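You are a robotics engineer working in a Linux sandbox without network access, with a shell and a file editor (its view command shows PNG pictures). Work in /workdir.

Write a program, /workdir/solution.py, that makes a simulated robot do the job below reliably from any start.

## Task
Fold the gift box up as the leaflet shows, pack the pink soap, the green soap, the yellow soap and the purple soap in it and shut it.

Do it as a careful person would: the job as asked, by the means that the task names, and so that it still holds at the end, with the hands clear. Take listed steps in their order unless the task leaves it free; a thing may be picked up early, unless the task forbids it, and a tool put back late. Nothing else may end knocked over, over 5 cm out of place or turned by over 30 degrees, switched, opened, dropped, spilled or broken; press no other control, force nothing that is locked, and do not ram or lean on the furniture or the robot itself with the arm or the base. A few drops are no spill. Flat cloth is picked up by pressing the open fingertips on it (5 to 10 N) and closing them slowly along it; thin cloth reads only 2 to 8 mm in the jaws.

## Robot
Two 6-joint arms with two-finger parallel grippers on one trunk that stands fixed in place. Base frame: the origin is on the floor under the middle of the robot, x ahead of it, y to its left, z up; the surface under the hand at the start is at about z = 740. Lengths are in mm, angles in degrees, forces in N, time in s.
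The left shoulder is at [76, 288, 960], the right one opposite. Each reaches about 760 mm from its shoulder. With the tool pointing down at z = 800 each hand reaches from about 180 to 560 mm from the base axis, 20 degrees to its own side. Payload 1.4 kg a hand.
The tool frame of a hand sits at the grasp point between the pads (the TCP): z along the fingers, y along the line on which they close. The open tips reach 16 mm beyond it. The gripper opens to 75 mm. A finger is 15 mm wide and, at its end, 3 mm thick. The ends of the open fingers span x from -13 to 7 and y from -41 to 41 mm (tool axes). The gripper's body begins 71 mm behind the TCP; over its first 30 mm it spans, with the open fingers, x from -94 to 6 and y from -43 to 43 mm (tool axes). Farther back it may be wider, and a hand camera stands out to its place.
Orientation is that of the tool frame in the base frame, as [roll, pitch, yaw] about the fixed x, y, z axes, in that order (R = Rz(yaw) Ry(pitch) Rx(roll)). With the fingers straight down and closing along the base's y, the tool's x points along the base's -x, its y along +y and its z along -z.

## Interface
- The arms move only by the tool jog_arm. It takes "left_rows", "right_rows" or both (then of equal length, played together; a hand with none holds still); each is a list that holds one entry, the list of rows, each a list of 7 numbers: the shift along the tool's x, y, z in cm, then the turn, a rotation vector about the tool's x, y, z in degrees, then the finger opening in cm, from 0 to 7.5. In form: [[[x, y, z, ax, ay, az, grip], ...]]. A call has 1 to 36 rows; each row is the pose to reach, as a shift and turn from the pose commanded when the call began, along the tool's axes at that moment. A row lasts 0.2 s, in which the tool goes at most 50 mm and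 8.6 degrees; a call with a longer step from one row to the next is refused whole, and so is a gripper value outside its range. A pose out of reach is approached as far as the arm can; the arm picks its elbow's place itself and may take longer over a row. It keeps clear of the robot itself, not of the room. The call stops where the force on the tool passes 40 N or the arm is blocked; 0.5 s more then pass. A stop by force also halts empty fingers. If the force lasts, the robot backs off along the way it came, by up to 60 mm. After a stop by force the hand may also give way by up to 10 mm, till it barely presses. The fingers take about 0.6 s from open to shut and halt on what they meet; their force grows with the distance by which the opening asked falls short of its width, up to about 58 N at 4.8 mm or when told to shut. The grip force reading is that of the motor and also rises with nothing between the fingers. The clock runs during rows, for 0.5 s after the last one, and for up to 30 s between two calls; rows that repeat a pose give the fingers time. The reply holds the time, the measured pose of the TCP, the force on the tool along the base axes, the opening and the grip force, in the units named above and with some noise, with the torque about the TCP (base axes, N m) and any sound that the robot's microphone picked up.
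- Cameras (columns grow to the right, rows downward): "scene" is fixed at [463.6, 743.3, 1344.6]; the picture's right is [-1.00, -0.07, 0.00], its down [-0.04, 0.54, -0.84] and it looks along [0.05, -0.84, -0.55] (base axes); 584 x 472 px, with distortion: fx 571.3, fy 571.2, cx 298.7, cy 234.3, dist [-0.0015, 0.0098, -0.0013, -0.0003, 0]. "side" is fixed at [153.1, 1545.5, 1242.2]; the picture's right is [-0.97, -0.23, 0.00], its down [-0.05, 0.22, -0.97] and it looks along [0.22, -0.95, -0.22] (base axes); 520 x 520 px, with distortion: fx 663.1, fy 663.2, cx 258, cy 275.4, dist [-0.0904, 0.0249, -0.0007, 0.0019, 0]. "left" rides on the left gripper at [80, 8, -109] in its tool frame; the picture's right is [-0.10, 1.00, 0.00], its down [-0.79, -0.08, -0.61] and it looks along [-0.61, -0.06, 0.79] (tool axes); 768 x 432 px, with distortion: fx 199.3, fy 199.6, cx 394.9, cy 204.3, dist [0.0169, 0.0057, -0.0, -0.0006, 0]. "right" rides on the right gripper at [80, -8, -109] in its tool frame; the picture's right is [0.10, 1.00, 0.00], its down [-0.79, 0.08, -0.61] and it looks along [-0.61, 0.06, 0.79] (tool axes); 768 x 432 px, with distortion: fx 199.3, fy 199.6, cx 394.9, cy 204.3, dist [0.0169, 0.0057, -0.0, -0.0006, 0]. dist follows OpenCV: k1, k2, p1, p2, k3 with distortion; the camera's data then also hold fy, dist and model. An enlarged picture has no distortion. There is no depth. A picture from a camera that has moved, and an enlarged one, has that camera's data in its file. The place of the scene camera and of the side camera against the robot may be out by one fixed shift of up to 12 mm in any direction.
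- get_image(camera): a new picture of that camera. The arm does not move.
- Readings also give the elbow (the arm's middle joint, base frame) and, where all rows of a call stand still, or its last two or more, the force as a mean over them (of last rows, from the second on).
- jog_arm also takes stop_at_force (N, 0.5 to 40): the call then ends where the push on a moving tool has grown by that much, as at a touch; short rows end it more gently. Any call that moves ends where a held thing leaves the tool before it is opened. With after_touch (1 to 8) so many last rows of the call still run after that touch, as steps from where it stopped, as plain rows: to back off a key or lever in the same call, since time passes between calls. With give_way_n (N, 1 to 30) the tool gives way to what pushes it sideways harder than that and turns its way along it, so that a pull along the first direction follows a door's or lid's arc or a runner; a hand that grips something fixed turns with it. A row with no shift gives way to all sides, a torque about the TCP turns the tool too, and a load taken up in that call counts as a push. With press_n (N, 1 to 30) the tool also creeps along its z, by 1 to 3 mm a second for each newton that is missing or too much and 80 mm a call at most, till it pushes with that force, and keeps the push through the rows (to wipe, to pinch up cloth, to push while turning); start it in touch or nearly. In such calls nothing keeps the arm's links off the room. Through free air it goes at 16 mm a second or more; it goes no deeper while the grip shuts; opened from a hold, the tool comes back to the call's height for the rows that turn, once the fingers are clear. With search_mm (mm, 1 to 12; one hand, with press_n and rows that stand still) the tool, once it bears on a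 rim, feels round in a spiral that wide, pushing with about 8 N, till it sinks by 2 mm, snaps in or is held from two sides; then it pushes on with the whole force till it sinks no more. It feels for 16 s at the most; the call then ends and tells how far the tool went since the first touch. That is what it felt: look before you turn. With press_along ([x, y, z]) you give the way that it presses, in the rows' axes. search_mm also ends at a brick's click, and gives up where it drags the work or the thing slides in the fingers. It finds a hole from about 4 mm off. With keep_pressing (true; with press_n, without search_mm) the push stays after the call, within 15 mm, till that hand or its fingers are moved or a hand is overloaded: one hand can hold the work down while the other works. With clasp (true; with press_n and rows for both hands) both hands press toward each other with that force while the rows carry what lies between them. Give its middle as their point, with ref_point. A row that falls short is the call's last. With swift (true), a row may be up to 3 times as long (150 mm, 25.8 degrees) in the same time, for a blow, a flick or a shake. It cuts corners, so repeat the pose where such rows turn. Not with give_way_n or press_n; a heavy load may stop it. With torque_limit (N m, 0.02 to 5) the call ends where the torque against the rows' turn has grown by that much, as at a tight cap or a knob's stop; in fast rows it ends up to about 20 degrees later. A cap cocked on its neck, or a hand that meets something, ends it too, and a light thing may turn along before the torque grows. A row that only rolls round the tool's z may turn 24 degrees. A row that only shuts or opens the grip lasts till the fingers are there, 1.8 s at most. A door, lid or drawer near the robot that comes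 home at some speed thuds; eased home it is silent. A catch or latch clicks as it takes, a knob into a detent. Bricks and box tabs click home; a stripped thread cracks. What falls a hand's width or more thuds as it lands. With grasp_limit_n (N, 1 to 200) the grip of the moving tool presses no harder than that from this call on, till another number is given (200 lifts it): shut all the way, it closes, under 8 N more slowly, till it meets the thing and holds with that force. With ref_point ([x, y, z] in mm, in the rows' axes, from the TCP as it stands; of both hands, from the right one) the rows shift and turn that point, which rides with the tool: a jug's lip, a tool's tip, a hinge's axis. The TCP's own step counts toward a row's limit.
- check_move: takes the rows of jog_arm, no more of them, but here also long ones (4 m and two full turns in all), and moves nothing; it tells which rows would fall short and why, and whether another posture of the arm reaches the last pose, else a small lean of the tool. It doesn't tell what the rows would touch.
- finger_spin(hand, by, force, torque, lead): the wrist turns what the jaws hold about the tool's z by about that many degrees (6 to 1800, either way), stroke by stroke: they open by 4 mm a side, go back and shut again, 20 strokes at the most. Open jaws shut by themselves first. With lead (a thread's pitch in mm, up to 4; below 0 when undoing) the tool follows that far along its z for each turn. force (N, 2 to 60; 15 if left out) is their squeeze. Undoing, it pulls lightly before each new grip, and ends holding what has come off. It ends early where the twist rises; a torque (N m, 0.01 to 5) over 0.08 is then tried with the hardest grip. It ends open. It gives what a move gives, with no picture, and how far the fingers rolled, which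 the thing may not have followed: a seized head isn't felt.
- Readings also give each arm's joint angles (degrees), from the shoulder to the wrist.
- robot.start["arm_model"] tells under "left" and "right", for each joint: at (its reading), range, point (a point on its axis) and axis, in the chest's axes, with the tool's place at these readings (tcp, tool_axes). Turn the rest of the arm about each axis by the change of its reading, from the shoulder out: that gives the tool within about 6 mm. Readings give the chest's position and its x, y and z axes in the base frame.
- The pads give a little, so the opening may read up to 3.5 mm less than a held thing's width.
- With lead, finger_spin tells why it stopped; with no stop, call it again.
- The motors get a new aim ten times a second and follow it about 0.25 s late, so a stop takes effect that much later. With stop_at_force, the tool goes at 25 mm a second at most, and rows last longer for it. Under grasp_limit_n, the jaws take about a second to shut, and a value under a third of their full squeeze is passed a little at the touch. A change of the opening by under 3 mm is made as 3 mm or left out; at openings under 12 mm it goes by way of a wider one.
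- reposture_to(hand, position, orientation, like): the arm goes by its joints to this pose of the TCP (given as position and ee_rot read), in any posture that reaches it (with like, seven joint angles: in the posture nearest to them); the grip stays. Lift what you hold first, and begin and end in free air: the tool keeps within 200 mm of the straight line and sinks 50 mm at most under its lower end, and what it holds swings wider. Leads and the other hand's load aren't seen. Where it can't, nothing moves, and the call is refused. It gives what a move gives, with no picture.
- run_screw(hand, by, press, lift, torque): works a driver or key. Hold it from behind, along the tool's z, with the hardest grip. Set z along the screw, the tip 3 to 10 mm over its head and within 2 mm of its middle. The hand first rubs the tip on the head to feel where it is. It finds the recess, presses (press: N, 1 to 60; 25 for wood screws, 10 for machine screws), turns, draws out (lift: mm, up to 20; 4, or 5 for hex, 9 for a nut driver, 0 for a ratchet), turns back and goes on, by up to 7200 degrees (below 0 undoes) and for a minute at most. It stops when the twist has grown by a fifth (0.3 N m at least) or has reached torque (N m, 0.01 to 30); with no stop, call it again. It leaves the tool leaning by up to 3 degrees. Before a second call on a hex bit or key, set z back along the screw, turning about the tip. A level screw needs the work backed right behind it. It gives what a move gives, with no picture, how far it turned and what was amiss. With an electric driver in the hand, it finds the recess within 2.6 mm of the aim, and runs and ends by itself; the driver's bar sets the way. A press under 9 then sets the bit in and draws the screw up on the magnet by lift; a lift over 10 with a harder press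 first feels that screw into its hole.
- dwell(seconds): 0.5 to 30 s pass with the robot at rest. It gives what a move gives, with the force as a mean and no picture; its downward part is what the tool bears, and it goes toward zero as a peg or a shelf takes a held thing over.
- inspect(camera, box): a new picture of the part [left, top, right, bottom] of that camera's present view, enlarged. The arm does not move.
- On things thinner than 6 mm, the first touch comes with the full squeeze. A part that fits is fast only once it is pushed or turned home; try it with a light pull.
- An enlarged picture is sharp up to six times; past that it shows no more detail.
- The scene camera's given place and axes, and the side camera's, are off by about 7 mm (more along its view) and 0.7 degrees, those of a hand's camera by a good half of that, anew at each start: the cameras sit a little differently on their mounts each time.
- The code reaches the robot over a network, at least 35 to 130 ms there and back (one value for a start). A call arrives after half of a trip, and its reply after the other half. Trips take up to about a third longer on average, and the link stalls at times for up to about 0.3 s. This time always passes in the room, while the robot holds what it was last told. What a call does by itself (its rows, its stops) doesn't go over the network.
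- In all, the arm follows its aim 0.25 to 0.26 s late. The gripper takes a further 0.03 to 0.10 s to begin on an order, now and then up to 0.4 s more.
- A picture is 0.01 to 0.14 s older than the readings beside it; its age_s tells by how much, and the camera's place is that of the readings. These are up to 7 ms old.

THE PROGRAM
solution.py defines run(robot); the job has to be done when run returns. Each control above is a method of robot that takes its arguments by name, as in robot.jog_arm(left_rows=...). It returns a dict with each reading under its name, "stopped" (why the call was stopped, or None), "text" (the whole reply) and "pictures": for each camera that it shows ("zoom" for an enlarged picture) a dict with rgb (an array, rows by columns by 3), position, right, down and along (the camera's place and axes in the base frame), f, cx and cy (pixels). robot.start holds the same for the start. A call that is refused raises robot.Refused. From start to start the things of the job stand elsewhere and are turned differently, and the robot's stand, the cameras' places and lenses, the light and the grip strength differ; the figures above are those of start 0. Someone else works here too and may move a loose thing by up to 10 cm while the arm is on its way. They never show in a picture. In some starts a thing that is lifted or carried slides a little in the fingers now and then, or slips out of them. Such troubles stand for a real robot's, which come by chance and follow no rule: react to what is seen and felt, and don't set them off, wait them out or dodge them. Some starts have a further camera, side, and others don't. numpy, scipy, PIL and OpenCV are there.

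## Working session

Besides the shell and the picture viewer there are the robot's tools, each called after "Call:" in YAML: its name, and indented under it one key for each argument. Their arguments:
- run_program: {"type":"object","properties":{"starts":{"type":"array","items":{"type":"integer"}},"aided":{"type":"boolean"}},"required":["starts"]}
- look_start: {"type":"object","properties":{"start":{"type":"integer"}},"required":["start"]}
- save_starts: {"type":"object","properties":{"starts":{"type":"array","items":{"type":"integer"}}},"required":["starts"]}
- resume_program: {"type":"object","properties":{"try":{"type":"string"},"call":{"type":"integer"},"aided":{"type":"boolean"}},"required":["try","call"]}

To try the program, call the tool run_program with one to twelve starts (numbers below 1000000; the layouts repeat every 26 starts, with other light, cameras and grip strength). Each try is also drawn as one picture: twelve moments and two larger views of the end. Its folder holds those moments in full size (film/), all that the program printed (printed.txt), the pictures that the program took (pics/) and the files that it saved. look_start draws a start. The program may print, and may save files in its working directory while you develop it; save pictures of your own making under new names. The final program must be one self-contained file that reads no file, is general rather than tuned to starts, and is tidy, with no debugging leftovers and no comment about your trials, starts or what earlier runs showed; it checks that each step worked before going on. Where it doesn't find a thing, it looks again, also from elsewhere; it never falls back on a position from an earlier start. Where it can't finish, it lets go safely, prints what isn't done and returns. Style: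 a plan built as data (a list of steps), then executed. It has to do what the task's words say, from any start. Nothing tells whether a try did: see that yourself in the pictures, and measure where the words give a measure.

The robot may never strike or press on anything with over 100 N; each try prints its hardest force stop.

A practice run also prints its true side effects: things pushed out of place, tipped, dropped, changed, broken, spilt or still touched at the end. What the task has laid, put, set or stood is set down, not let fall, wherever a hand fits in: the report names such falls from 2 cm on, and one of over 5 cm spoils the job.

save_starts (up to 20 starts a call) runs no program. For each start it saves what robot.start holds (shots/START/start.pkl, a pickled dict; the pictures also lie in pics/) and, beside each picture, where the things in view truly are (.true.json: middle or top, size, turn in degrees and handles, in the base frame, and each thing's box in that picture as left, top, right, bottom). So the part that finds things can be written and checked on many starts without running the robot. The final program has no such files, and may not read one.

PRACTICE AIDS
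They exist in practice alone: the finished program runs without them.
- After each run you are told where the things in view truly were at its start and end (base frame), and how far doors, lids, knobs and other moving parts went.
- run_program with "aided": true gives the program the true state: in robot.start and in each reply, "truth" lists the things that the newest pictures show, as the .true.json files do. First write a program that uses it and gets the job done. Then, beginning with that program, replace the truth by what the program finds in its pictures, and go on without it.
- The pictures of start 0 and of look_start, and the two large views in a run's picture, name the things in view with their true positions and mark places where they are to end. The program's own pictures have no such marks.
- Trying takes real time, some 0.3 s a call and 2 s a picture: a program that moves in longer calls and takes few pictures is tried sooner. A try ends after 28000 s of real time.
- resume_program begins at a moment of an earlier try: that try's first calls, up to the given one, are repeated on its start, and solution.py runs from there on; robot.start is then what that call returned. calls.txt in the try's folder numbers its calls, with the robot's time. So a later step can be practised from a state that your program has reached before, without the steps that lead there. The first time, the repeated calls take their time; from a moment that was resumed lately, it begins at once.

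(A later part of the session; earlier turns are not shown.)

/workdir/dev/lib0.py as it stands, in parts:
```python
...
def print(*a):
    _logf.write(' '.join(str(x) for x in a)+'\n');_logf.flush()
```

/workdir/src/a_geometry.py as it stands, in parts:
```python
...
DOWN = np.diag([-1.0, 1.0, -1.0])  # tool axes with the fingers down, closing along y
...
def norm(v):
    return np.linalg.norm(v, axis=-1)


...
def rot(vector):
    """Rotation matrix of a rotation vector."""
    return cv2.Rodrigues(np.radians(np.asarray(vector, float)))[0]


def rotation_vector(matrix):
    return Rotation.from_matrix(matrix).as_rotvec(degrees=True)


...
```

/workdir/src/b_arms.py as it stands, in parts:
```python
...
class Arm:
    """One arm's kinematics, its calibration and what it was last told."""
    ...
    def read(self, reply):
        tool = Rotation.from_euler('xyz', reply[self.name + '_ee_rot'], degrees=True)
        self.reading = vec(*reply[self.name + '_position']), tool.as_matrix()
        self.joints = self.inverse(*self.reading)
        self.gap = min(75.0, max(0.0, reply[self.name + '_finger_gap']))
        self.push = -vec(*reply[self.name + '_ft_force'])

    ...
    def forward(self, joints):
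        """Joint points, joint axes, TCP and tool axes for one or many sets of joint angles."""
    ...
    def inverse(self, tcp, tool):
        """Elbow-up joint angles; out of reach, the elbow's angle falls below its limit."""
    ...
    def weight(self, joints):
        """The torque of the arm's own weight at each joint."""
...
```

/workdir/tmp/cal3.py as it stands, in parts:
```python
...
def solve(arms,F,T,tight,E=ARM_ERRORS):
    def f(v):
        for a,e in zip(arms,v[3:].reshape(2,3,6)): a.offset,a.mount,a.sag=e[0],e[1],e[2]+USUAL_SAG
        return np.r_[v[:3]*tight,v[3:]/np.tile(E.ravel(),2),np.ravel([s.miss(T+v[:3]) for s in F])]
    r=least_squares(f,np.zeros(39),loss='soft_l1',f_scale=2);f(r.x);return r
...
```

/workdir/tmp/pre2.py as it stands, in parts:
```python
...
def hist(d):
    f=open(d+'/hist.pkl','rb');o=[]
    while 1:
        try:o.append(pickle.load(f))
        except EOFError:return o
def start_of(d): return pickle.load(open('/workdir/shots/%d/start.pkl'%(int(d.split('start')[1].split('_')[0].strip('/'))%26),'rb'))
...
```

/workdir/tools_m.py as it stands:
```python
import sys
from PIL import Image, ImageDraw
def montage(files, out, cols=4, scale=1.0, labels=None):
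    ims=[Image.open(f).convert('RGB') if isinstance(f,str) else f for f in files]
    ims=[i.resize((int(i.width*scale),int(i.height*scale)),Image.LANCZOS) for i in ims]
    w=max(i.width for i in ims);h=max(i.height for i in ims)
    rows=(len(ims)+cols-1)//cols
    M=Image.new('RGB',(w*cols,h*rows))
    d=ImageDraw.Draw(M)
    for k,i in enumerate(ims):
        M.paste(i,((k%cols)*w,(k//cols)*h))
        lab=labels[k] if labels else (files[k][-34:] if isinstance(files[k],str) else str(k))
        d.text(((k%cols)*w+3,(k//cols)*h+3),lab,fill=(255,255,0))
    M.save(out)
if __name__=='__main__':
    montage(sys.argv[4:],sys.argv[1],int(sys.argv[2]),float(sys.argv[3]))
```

```bash
cd /workdir; cat > tmp/t.py <<'E'
exec(open('/workdir/tmp/pre2.py').read())
np.set_printoptions(precision=2)
for d in sorted(glob.glob('runs/060*')):
    H=hist(d);st=start_of(d)
    for k,h in enumerate(('left','right')):
        a=Arm(h,st);R=[];last=None
        for e in H:
            x=e['arms'][k]
            if e['r']['clock']>90: break
            if last is not None and norm(x['command'][0]-last)>5: R.append((a.inverse(*x['command'])-x['joints'],x['heading'],a.weight(x['joints'])))
            last=x['command'][0]
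        L,Hd,W=map(np.array,zip(*R));o=[]
        for j in range(6):
            A=np.c_[Hd[:,j],W[:,j]];c=np.linalg.solve(A.T@A+np.diag([0,.1]),A.T@L[:,j]);o.append((*c,(L[:,j]-A@c).std()))
        o=np.array(o);print(d[9:],h[0],len(L),'band',o[:,0],'droop',o[1:5,1],'rms',o[:,2])
print(W.mean(0),W.std(0))
E
python3 tmp/t.py
```

```text
start0 l 11 band [0.13 0.3  0.29 0.18 0.19 0.17] droop [ 0.   -0.01  0.1  -0.29] rms [0.16 0.26 0.32 0.35 0.15 0.15]
start0 r 12 band [ 0.12  0.36 -0.03  0.22  0.28  0.29] droop [-0.01  0.04 -0.04 -0.43] rms [0.17 0.32 0.48 0.4  0.16 0.21]
start1 l 11 band [0.14 0.24 0.23 0.22 0.22 0.19] droop [ 0.01 -0.02  0.02 -0.23] rms [0.14 0.16 0.12 0.21 0.11 0.17]
start1 r 11 band [0.1  0.44 0.27 0.26 0.25 0.27] droop [-0.01 -0.    0.16  0.05] rms [0.05 0.18 0.24 0.15 0.11 0.11]
start11 l 11 band [0.06 0.26 0.3  0.26 0.17 0.2 ] droop [-0.    0.   -0.22  0.17] rms [0.12 0.15 0.21 0.23 0.08 0.14]
start11 r 12 band [ 0.1   0.25 -0.14 -0.02  0.19  0.18] droop [-0.01 -0.01 -0.07 -0.24] rms [0.1  0.18 0.52 0.34 0.11 0.13]
start16 l 11 band [0.12 0.36 0.33 0.04 0.26 0.19] droop [ 0.01 -0.02 -0.22  0.07] rms [0.12 0.26 0.29 0.38 0.13 0.16]
start16 r 12 band [0.03 0.33 0.16 0.17 0.25 0.14] droop [-0.02  0.04 -0.45 -0.21] rms [0.12 0.42 0.9  0.6  0.07 0.17]
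start24 l 11 band [0.12 0.29 0.15 0.14 0.25 0.23] droop [ 0.02 -0.05 -0.09 -0.01] rms [0.13 0.3  0.41 0.31 0.08 0.18]
start24 r 9 band [0.1  0.39 0.11 0.18 0.13 0.14] droop [-0.01  0.02 -0.11 -0.49] rms [0.12 0.15 0.24 0.29 0.13 0.18]
start7 l 11 band [0.1  0.32 0.42 0.32 0.27 0.22] droop [ 0.02 -0.06 -0.2  -0.04] rms [0.09 0.2  0.29 0.26 0.11 0.21]
start7 r 9 band [0.16 0.33 0.06 0.01 0.34 0.27] droop [-0.02  0.04 -0.47  0.24] rms [0.14 0.19 0.4  0.28 0.15 0.18]
[ 0.    9.42  4.55  0.26  0.02 -0.  ] [0.   1.7  0.34 0.33 0.13 0.  ]
```

```bash
cd /workdir; cat > tmp/t.py <<'E'
exec(open('/workdir/tmp/pre2.py').read())
np.set_printoptions(precision=2)
for d in sorted(glob.glob('runs/060*')):
    H=hist(d);st=start_of(d)
    for k,h in enumerate(('left','right')):
        a=Arm(h,st);R=[];last=None
        for e in H:
            x=e['arms'][k]
            if e['r']['clock']>90: break
            if last is not None and norm(x['command'][0]-last)>5: R.append((*x['command'],x['joints'],x['heading']))
            last=x['command'][0]
        P,T,J,Hd=map(np.array,zip(*R));p0,R0=a.reading
        def f(v):
            Q=rot(v[3:6]);return np.ravel(a.inverse((P-p0)@Q.T+p0+v[:3],Q@T)-J-Hd*v[6:])
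        r=least_squares(f,np.zeros(12));print(d[9:],h[0],r.x[:3].round(1),rotation_vector(rot(r.x[3:6])@R0@DOWN.T),'band',r.x[6:],'rms',r.fun.reshape(-1,6).std(0))
E
python3 tmp/t.py
```

```text
start0 l [0.1 0.3 0.1] [ 0.42  0.08 -0.01] band [0.13 0.3  0.32 0.16 0.21 0.15] rms [0.15 0.24 0.25 0.32 0.15 0.14]
start0 r [ 0.7 -0.  -0.1] [0.33 0.17 0.09] band [ 0.1   0.3  -0.03  0.17  0.35  0.31] rms [0.18 0.29 0.42 0.38 0.17 0.21]
start1 l [-0.3 -0.3  0.1] [-0.45  0.16  0.03] band [0.14 0.25 0.23 0.2  0.23 0.18] rms [0.15 0.15 0.13 0.17 0.12 0.16]
start1 r [0.4 0.  0.6] [-1.09 -0.1   0.09] band [0.14 0.43 0.24 0.19 0.2  0.26] rms [0.04 0.16 0.2  0.13 0.13 0.1 ]
start11 l [-0.3 -0.5  0.1] [ 0.15 -0.01 -0.14] band [0.04 0.27 0.31 0.28 0.14 0.18] rms [0.13 0.14 0.2  0.23 0.1  0.15]
start11 r [ 0.4  0.7 -1. ] [-0.72 -0.25 -0.14] band [ 0.11  0.26 -0.06  0.03  0.21  0.18] rms [0.1  0.17 0.43 0.3  0.12 0.12]
start16 l [-0.1 -0.1  0.4] [ 0.28 -0.04  0.13] band [0.14 0.4  0.35 0.03 0.26 0.21] rms [0.13 0.23 0.23 0.38 0.14 0.15]
start16 r [-0.6 -0.  -0.8] [-0.07  0.49 -0.21] band [0.02 0.33 0.11 0.26 0.25 0.13] rms [0.11 0.4  0.86 0.6  0.1  0.17]
start24 l [-0.9 -0.3 -0. ] [-0.41 -0.07 -0.16] band [0.13 0.27 0.09 0.16 0.26 0.24] rms [0.13 0.29 0.39 0.31 0.08 0.17]
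start24 r [ 0.1 -0.3 -0.2] [ 0.28 -0.14 -0.1 ] band [0.08 0.39 0.11 0.16 0.2  0.13] rms [0.11 0.13 0.22 0.29 0.12 0.17]
start7 l [-1.1 -0.  -0.4] [-0.29  0.26 -0.24] band [0.15 0.34 0.38 0.32 0.25 0.22] rms [0.11 0.19 0.23 0.2  0.09 0.19]
start7 r [ 0.2  0.6 -0.6] [-0.19  1.2   0.06] band [0.16 0.35 0.09 0.15 0.31 0.26] rms [0.12 0.2  0.4  0.26 0.12 0.16]
```

```bash
cd /workdir; cat > tmp/t.py <<'E'
exec(open('/workdir/tmp/pre2.py').read())
for d,k in(('runs/060_start16',1),('runs/060_start0',1),('runs/060_start11',0)):
    H=hist(d);st=start_of(d);a=Arm(('left','right')[k],st);last=None;print(d)
    for e in H:
        x=e['arms'][k]
        if last is not None and norm(x['command'][0]-last)>.5:
            L=a.inverse(*x['command'])-x['joints'];p,R=a.forward(x['joints'])[2:];print('%3.0f'%e['r']['clock'],x['joints'][1:4].round(),x['heading'].astype(int),L.round(1),x['command'][0]-p,e['r'][a.name+'_ft_force'])
        last=x['command'][0]
E
python3 tmp/t.py
```

```text
runs/060_start16
  6 [ 8. 92. 68.] [-1 -1  1 -1  0 -1] [-0.3 -0.4  0.5 -0.2 -0.1 -0.4] [-1.5 -1.4 -0.1] [0.9, -0.1, -0.3]
 57 [44. 76. 40.] [ 1  1 -1 -1  1 -1] [ 0.1  0.2  0.  -0.5  0.3 -0.4] [ 1.   1.3 -0.8] [-1.5, -2.0, 0.0]
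 60 [ 30. 100.  25.] [ 1 -1  1 -1 -1  1] [ 0.  -0.6  0.5 -0.6 -0.3  0. ] [-0.5  0.9  2.3] [1.5, 1.1, 0.0]
 62 [50. 68. 42.] [ 1  1 -1  1 -1  1] [-0.1  0.8 -0.8  0.3 -0.3  0. ] [ 0.6  0.7 -3.2] [-1.0, -2.5, 1.5]
 65 [49. 69. 77.] [-1 -1  1  1  1 -1] [ 0.  -0.5 -0.2  0.7  0.3  0. ] [ 0.3 -1.1  4.8] [0.9, 1.8, 0.6]
 67 [65. 33. 66.] [-1  1 -1 -1 -1 -1] [-0.   0.6 -1.7  1.2 -0.3  0.1] [-0.2  0.7  2.4] [-2.6, -2.3, -0.5]
 72 [67. 36. 79.] [ 1  1 -1  1  1  1] [ 0.  -0.4  0.7 -0.4  0.3  0. ] [ 0.3 -0.8  0.5] [1.4, 1.3, -0.2]
 75 [47. 72. 49.] [-1 -1  1 -1 -1  1] [-0.1 -0.2 -0.5  0.2 -0.2  0.4] [2.1 1.7 4.2] [-0.4, -0.7, -0.2]
 78 [62. 47. 62.] [-1  1 -1  1 -1  1] [-0.1  0.3 -0.1  0.  -0.1  0.3] [-0.  -0.3 -2. ] [-0.8, -0.8, -1.2]
 81 [62. 44. 51.] [ 1  1 -1 -1  1  1] [ 0.  -0.9  1.9 -0.9  0.1  0.2] [-1.7 -1.9 -1.4] [-1.3, -1.2, 0.2]
 83 [ 37. 100.  23.] [-1 -1  1 -1 -1 -1] [ 0.2 -0.7  1.3 -1.4 -0.4 -0.1] [-2.5  1.   1. ] [1.7, 0.5, -0.8]
 89 [ 8. 92. 68.] [-1 -1 -1  1  1 -1] [ 0.1 -0.6  0.1  0.2  0.2  0.1] [-1.3 -0.1  2.8] [1.0, -0.2, -0.3]
114 [ 8. 93. 69.] [-1 -1  1  1 -1  1] [ 0.1 -0.2 -0.   0.1 -0.1  0.2] [-0.3  0.9  1. ] [0.4, 0.2, 0.5]
runs/060_start0
  9 [ 8. 93. 68.] [-1 -1  1 -1 -1 -1] [-0.1 -0.2 -0.  -0.1 -0.1 -0. ] [ 0.5 -0.2  1. ] [1.4, 1.0, 0.6]
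 54 [ 21. 110.  40.] [ 1  1  1 -1 -1  1] [ 0.4  0.4 -0.1 -0.  -0.1  0.5] [-1.4  2.9 -1.7] [1.0, -1.0, 0.4]
 58 [ -7. 137.  30.] [ 1 -1  1 -1  1 -1] [ 0.3 -0.5  0.6 -0.4  0.4 -0.3] [-1.  -0.3  0.1] [0.6, -0.4, 0.3]
 61 [41. 85. 35.] [ 1  1 -1  1  1 -1] [ 0.   0.5 -0.1  0.1  0.5 -0.3] [ 0.4 -0.6 -2.9] [-1.3, -2.0, 0.2]
 64 [45. 70. 74.] [-1  1 -1  1 -1 -1] [ 0.1 -0.3  0.8 -0.2 -0.   0. ] [-2.6 -0.2 -1.1] [3.2, 2.7, 1.9]
 67 [66. 30. 68.] [ 1  1 -1 -1 -1  1] [ 0.2 -0.1  0.9 -0.9 -0.   0.6] [-1.2  1.6 -3.8] [-3.0, -1.3, -0.4]
 72 [66. 37. 78.] [ 1  1 -1  1  1  1] [ 0.2  0.9 -0.5  0.8  0.6  0.6] [-1.9 -1.8 -3.7] [-1.1, -0.5, 0.7]
 75 [47. 73. 63.] [-1 -1  1 -1 -1  1] [-0.2 -0.7  0.5 -0.4 -0.7  0.3] [0.9 0.3 4.1] [1.0, 1.5, -0.5]
 79 [52. 72. 24.] [ 1  1 -1 -1  1  1] [ 0.1  0.2  0.3 -0.5  0.4  0.3] [-0.4  0.2 -2.6] [0.8, -0.1, 0.3]
 82 [ 38. 105.  15.] [-1 -1  1 -1 -1  1] [-0.2 -0.  -0.6  0.5 -0.4 -0.1] [2.1 0.6 2.9] [-0.7, 0.8, 0.0]
 86 [ 16. 106.  54.] [ 1 -1  1  1  1 -1] [-0.2 -0.5  0.5 -0.2  0.4 -0.4] [ 0.2 -3.1  0.6] [-2.0, -2.2, -1.4]
 89 [ 8. 92. 68.] [-1 -1 -1  1 -1 -1] [ 0.1 -0.6 -0.   0.4 -0.4 -0.3] [-1.5  1.7  2.9] [-0.5, 0.0, -0.5]
116 [72. 27. 82.] [ 1  1 -1  1 -1  1] [ 0.1  2.2 -3.5  1.9 -0.   0.2] [-0.5  0.6 -3.3] [-1.0, -1.2, 0.9]
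118 [73. 37. 71.] [ 1  1  1 -1 -1  1] [-0.1  1.2 -1.6  0.8 -0.1  0.2] [-0.1 -0.6 -3.8] [0.2, 0.5, 0.3]
119 [75. 34. 73.] [ 1  1  1 -1 -1  1] [-0.1 -0.1  0.1 -0.1  0.1  0.1] [ 0.9 -0.6  0.3] [-5.9, -5.0, 0.4]
120 [74. 35. 72.] [ 1  1  1 -1 -1  1] [-0.1 -0.8  0.7 -0.4  0.2 -0. ] [ 1.8 -0.3  3.6] [1.4, 1.2, -0.7]
121 [73. 36. 72.] [ 1  1  1 -1 -1  1] [-0.1 -0.5  0.2 -0.1  0.2 -0.1] [ 1.9 -0.3  3.2] [1.7, 1.6, -0.8]
122 [73. 37. 70.] [ 1  1  1 -1 -1  1] [-0.1  0.1  0.  -0.3  0.2 -0.2] [ 1.3 -0.5 -1. ] [-0.9, -0.7, -0.4]
122 [74. 37. 70.] [ 1  1  1 -1 -1  1] [-0.   1.3  1.1 -1.2 -0.5 -0. ] [ -4.8  -2.5 -15.7] [-7.8, -5.6, 4.9]
123 [73. 39. 69.] [ 1  1  1 -1 -1  1] [-0.1  4.6  0.8 -1.2 -1.9 -0.1] [-16.1  -6.9 -41.6] [1.3, 3.0, 11.4]
125 [74. 38. 69.] [ 1  1  1 -1 -1  1] [-0.2  8.6  3.4 -3.6 -4.4 -0.2] [-38.  -16.7 -83.5] [-2.0, -1.6, 24.9]
127 [73. 25. 83.] [ 1  1 -1  1 -1  1] [ 0.1  0.4 -1.   0.7  0.2 -0. ] [-0.5  0.3  0.7] [-5.6, -5.2, -0.2]
131 [ 7. 93. 68.] [-1 -1  1 -1 -1 -1] [-0.2 -0.2  0.1  0.1 -0.2 -0.4] [-0.5 -0.6  0.8] [3.9, -0.6, 0.4]
runs/060_start11
 10 [ 25. 109.  32.] [ 1  1  1 -1  1  1] [-0.1  0.2  0.5 -0.8  0.3 -0.1] [-0.8  1.3 -2.7] [-0.4, 0.1, 0.3]
 14 [ -1. 139.  16.] [-1 -1  1 -1 -1 -1] [ 0.  -0.2  0.2 -0.2 -0.1 -0.2] [-0.1 -0.2  0.2] [0.9, 0.4, 0.1]
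 17 [  7. 139.  21.] [ 1  1  1  1  1 -1] [ 0.1  0.1  0.2  0.5  0.1 -0.2] [-2.4  1.3 -1.3] [0.8, 0.2, 0.4]
 20 [48. 78. 44.] [-1  1 -1  1 -1 -1] [-0.1  0.5 -0.5  0.1 -0.3 -0.3] [ 1.5 -0.3 -2.4] [-5.7, 3.1, 0.6]
 24 [54. 49. 70.] [-1  1 -1  1 -1  1] [ 0.   0.3 -0.6  0.4 -0.1  0.1] [ 0.1 -0.7  0.2] [-0.7, -0.5, -0.4]
 28 [ 21. 124.  28.] [-1 -1  1 -1 -1  1] [-0.3 -0.4  0.2 -0.1 -0.  -0. ] [-0.6  1.2  0.9] [1.7, 1.1, -0.3]
 33 [57. 53. 66.] [ 1  1 -1  1  1  1] [-0.1  0.2 -0.1  0.2  0.2  0.1] [ 0.8  1.6 -0.8] [-7.4, 5.8, -1.3]
 38 [44. 73. 61.] [-1 -1  1 -1 -1  1] [-0.1 -0.4  0.  -0.  -0.   0.3] [0.7 0.9 3.2] [2.7, 0.5, -0.8]
 41 [ 18. 112.  51.] [ 1 -1  1 -1  1  1] [-0.1 -0.2  0.4 -0.4  0.1  0.2] [ 0.4  1.2 -0.3] [0.6, -0.5, 0.8]
 43 [ -0. 157.  -3.] [-1 -1  1 -1 -1 -1] [-0.1 -0.2  0.5 -0.4 -0.3 -0.2] [-1.4 -0.4 -0. ] [1.5, -1.8, -2.3]
 51 [ 8. 92. 68.] [-1  1 -1  1  1 -1] [-0.3 -0.   0.1 -0.1  0.2 -0.6] [-0.9  2.6 -0.1] [-0.1, -0.5, -0.7]
103 [74. 24. 84.] [ 1  1 -1  1 -1  1] [ 0.2  0.5  0.  -0.2 -0.1  0.4] [-0.5 -2.3 -4.5] [4.0, -0.2, 0.6]
105 [74. 35. 73.] [ 1  1  1 -1 -1  1] [ 0.  -0.2  0.5 -0.7 -0.1  0.1] [ 1.  -0.7 -0.7] [-3.8, 1.5, 0.5]
106 [74. 35. 72.] [ 1  1  1 -1 -1  1] [ 0.  -0.6  0.5 -0.2  0.1  0.1] [ 0.7 -0.1  3. ] [2.2, 0.0, 0.5]
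107 [73. 36. 72.] [ 1  1  1 -1 -1  1] [ 0.  -0.1 -0.6  0.4  0.2  0.2] [1.6 0.1 3.3] [-0.4, -0.3, -0.2]
108 [73. 37. 71.] [ 1  1  1 -1 -1  1] [ 0.   1.1 -0.7  0.5  0.1  0.1] [-2.3  0.3 -6.5] [0.1, -0.4, 0.8]
109 [75. 36. 72.] [ 1  1  1 -1 -1  1] [ 0.2  1.5  1.2 -0.3  0.7  0.1] [-10.    0.9 -18.2] [-5.7, 1.1, 4.8]
110 [75. 36. 72.] [ 1  1  1 -1 -1  1] [ 0.   4.2  2.5 -0.2  2.4  0. ] [-27.7   8.8 -47.3] [-2.5, 0.6, 12.3]
111 [75. 37. 71.] [ 1  1  1 -1 -1  1] [ 0.   8.1  2.7  0.9  4.6 -0.1] [-51.6  16.9 -79.3] [-0.4, -0.6, 21.7]
114 [72. 26. 83.] [ 1  1 -1  1 -1  1] [ 0.2  1.4 -2.9  1.6  0.1 -0. ] [ 0.3 -1.5  0.5] [-3.6, 0.7, 0.6]
121 [ 8. 90. 71.] [-1 -1  1 -1 -1 -1] [-0.2 -0.5  0.6 -0.4  0.1 -0.2] [-1.3  0.8  0.1] [1.1, -0.6, 1.1]
```

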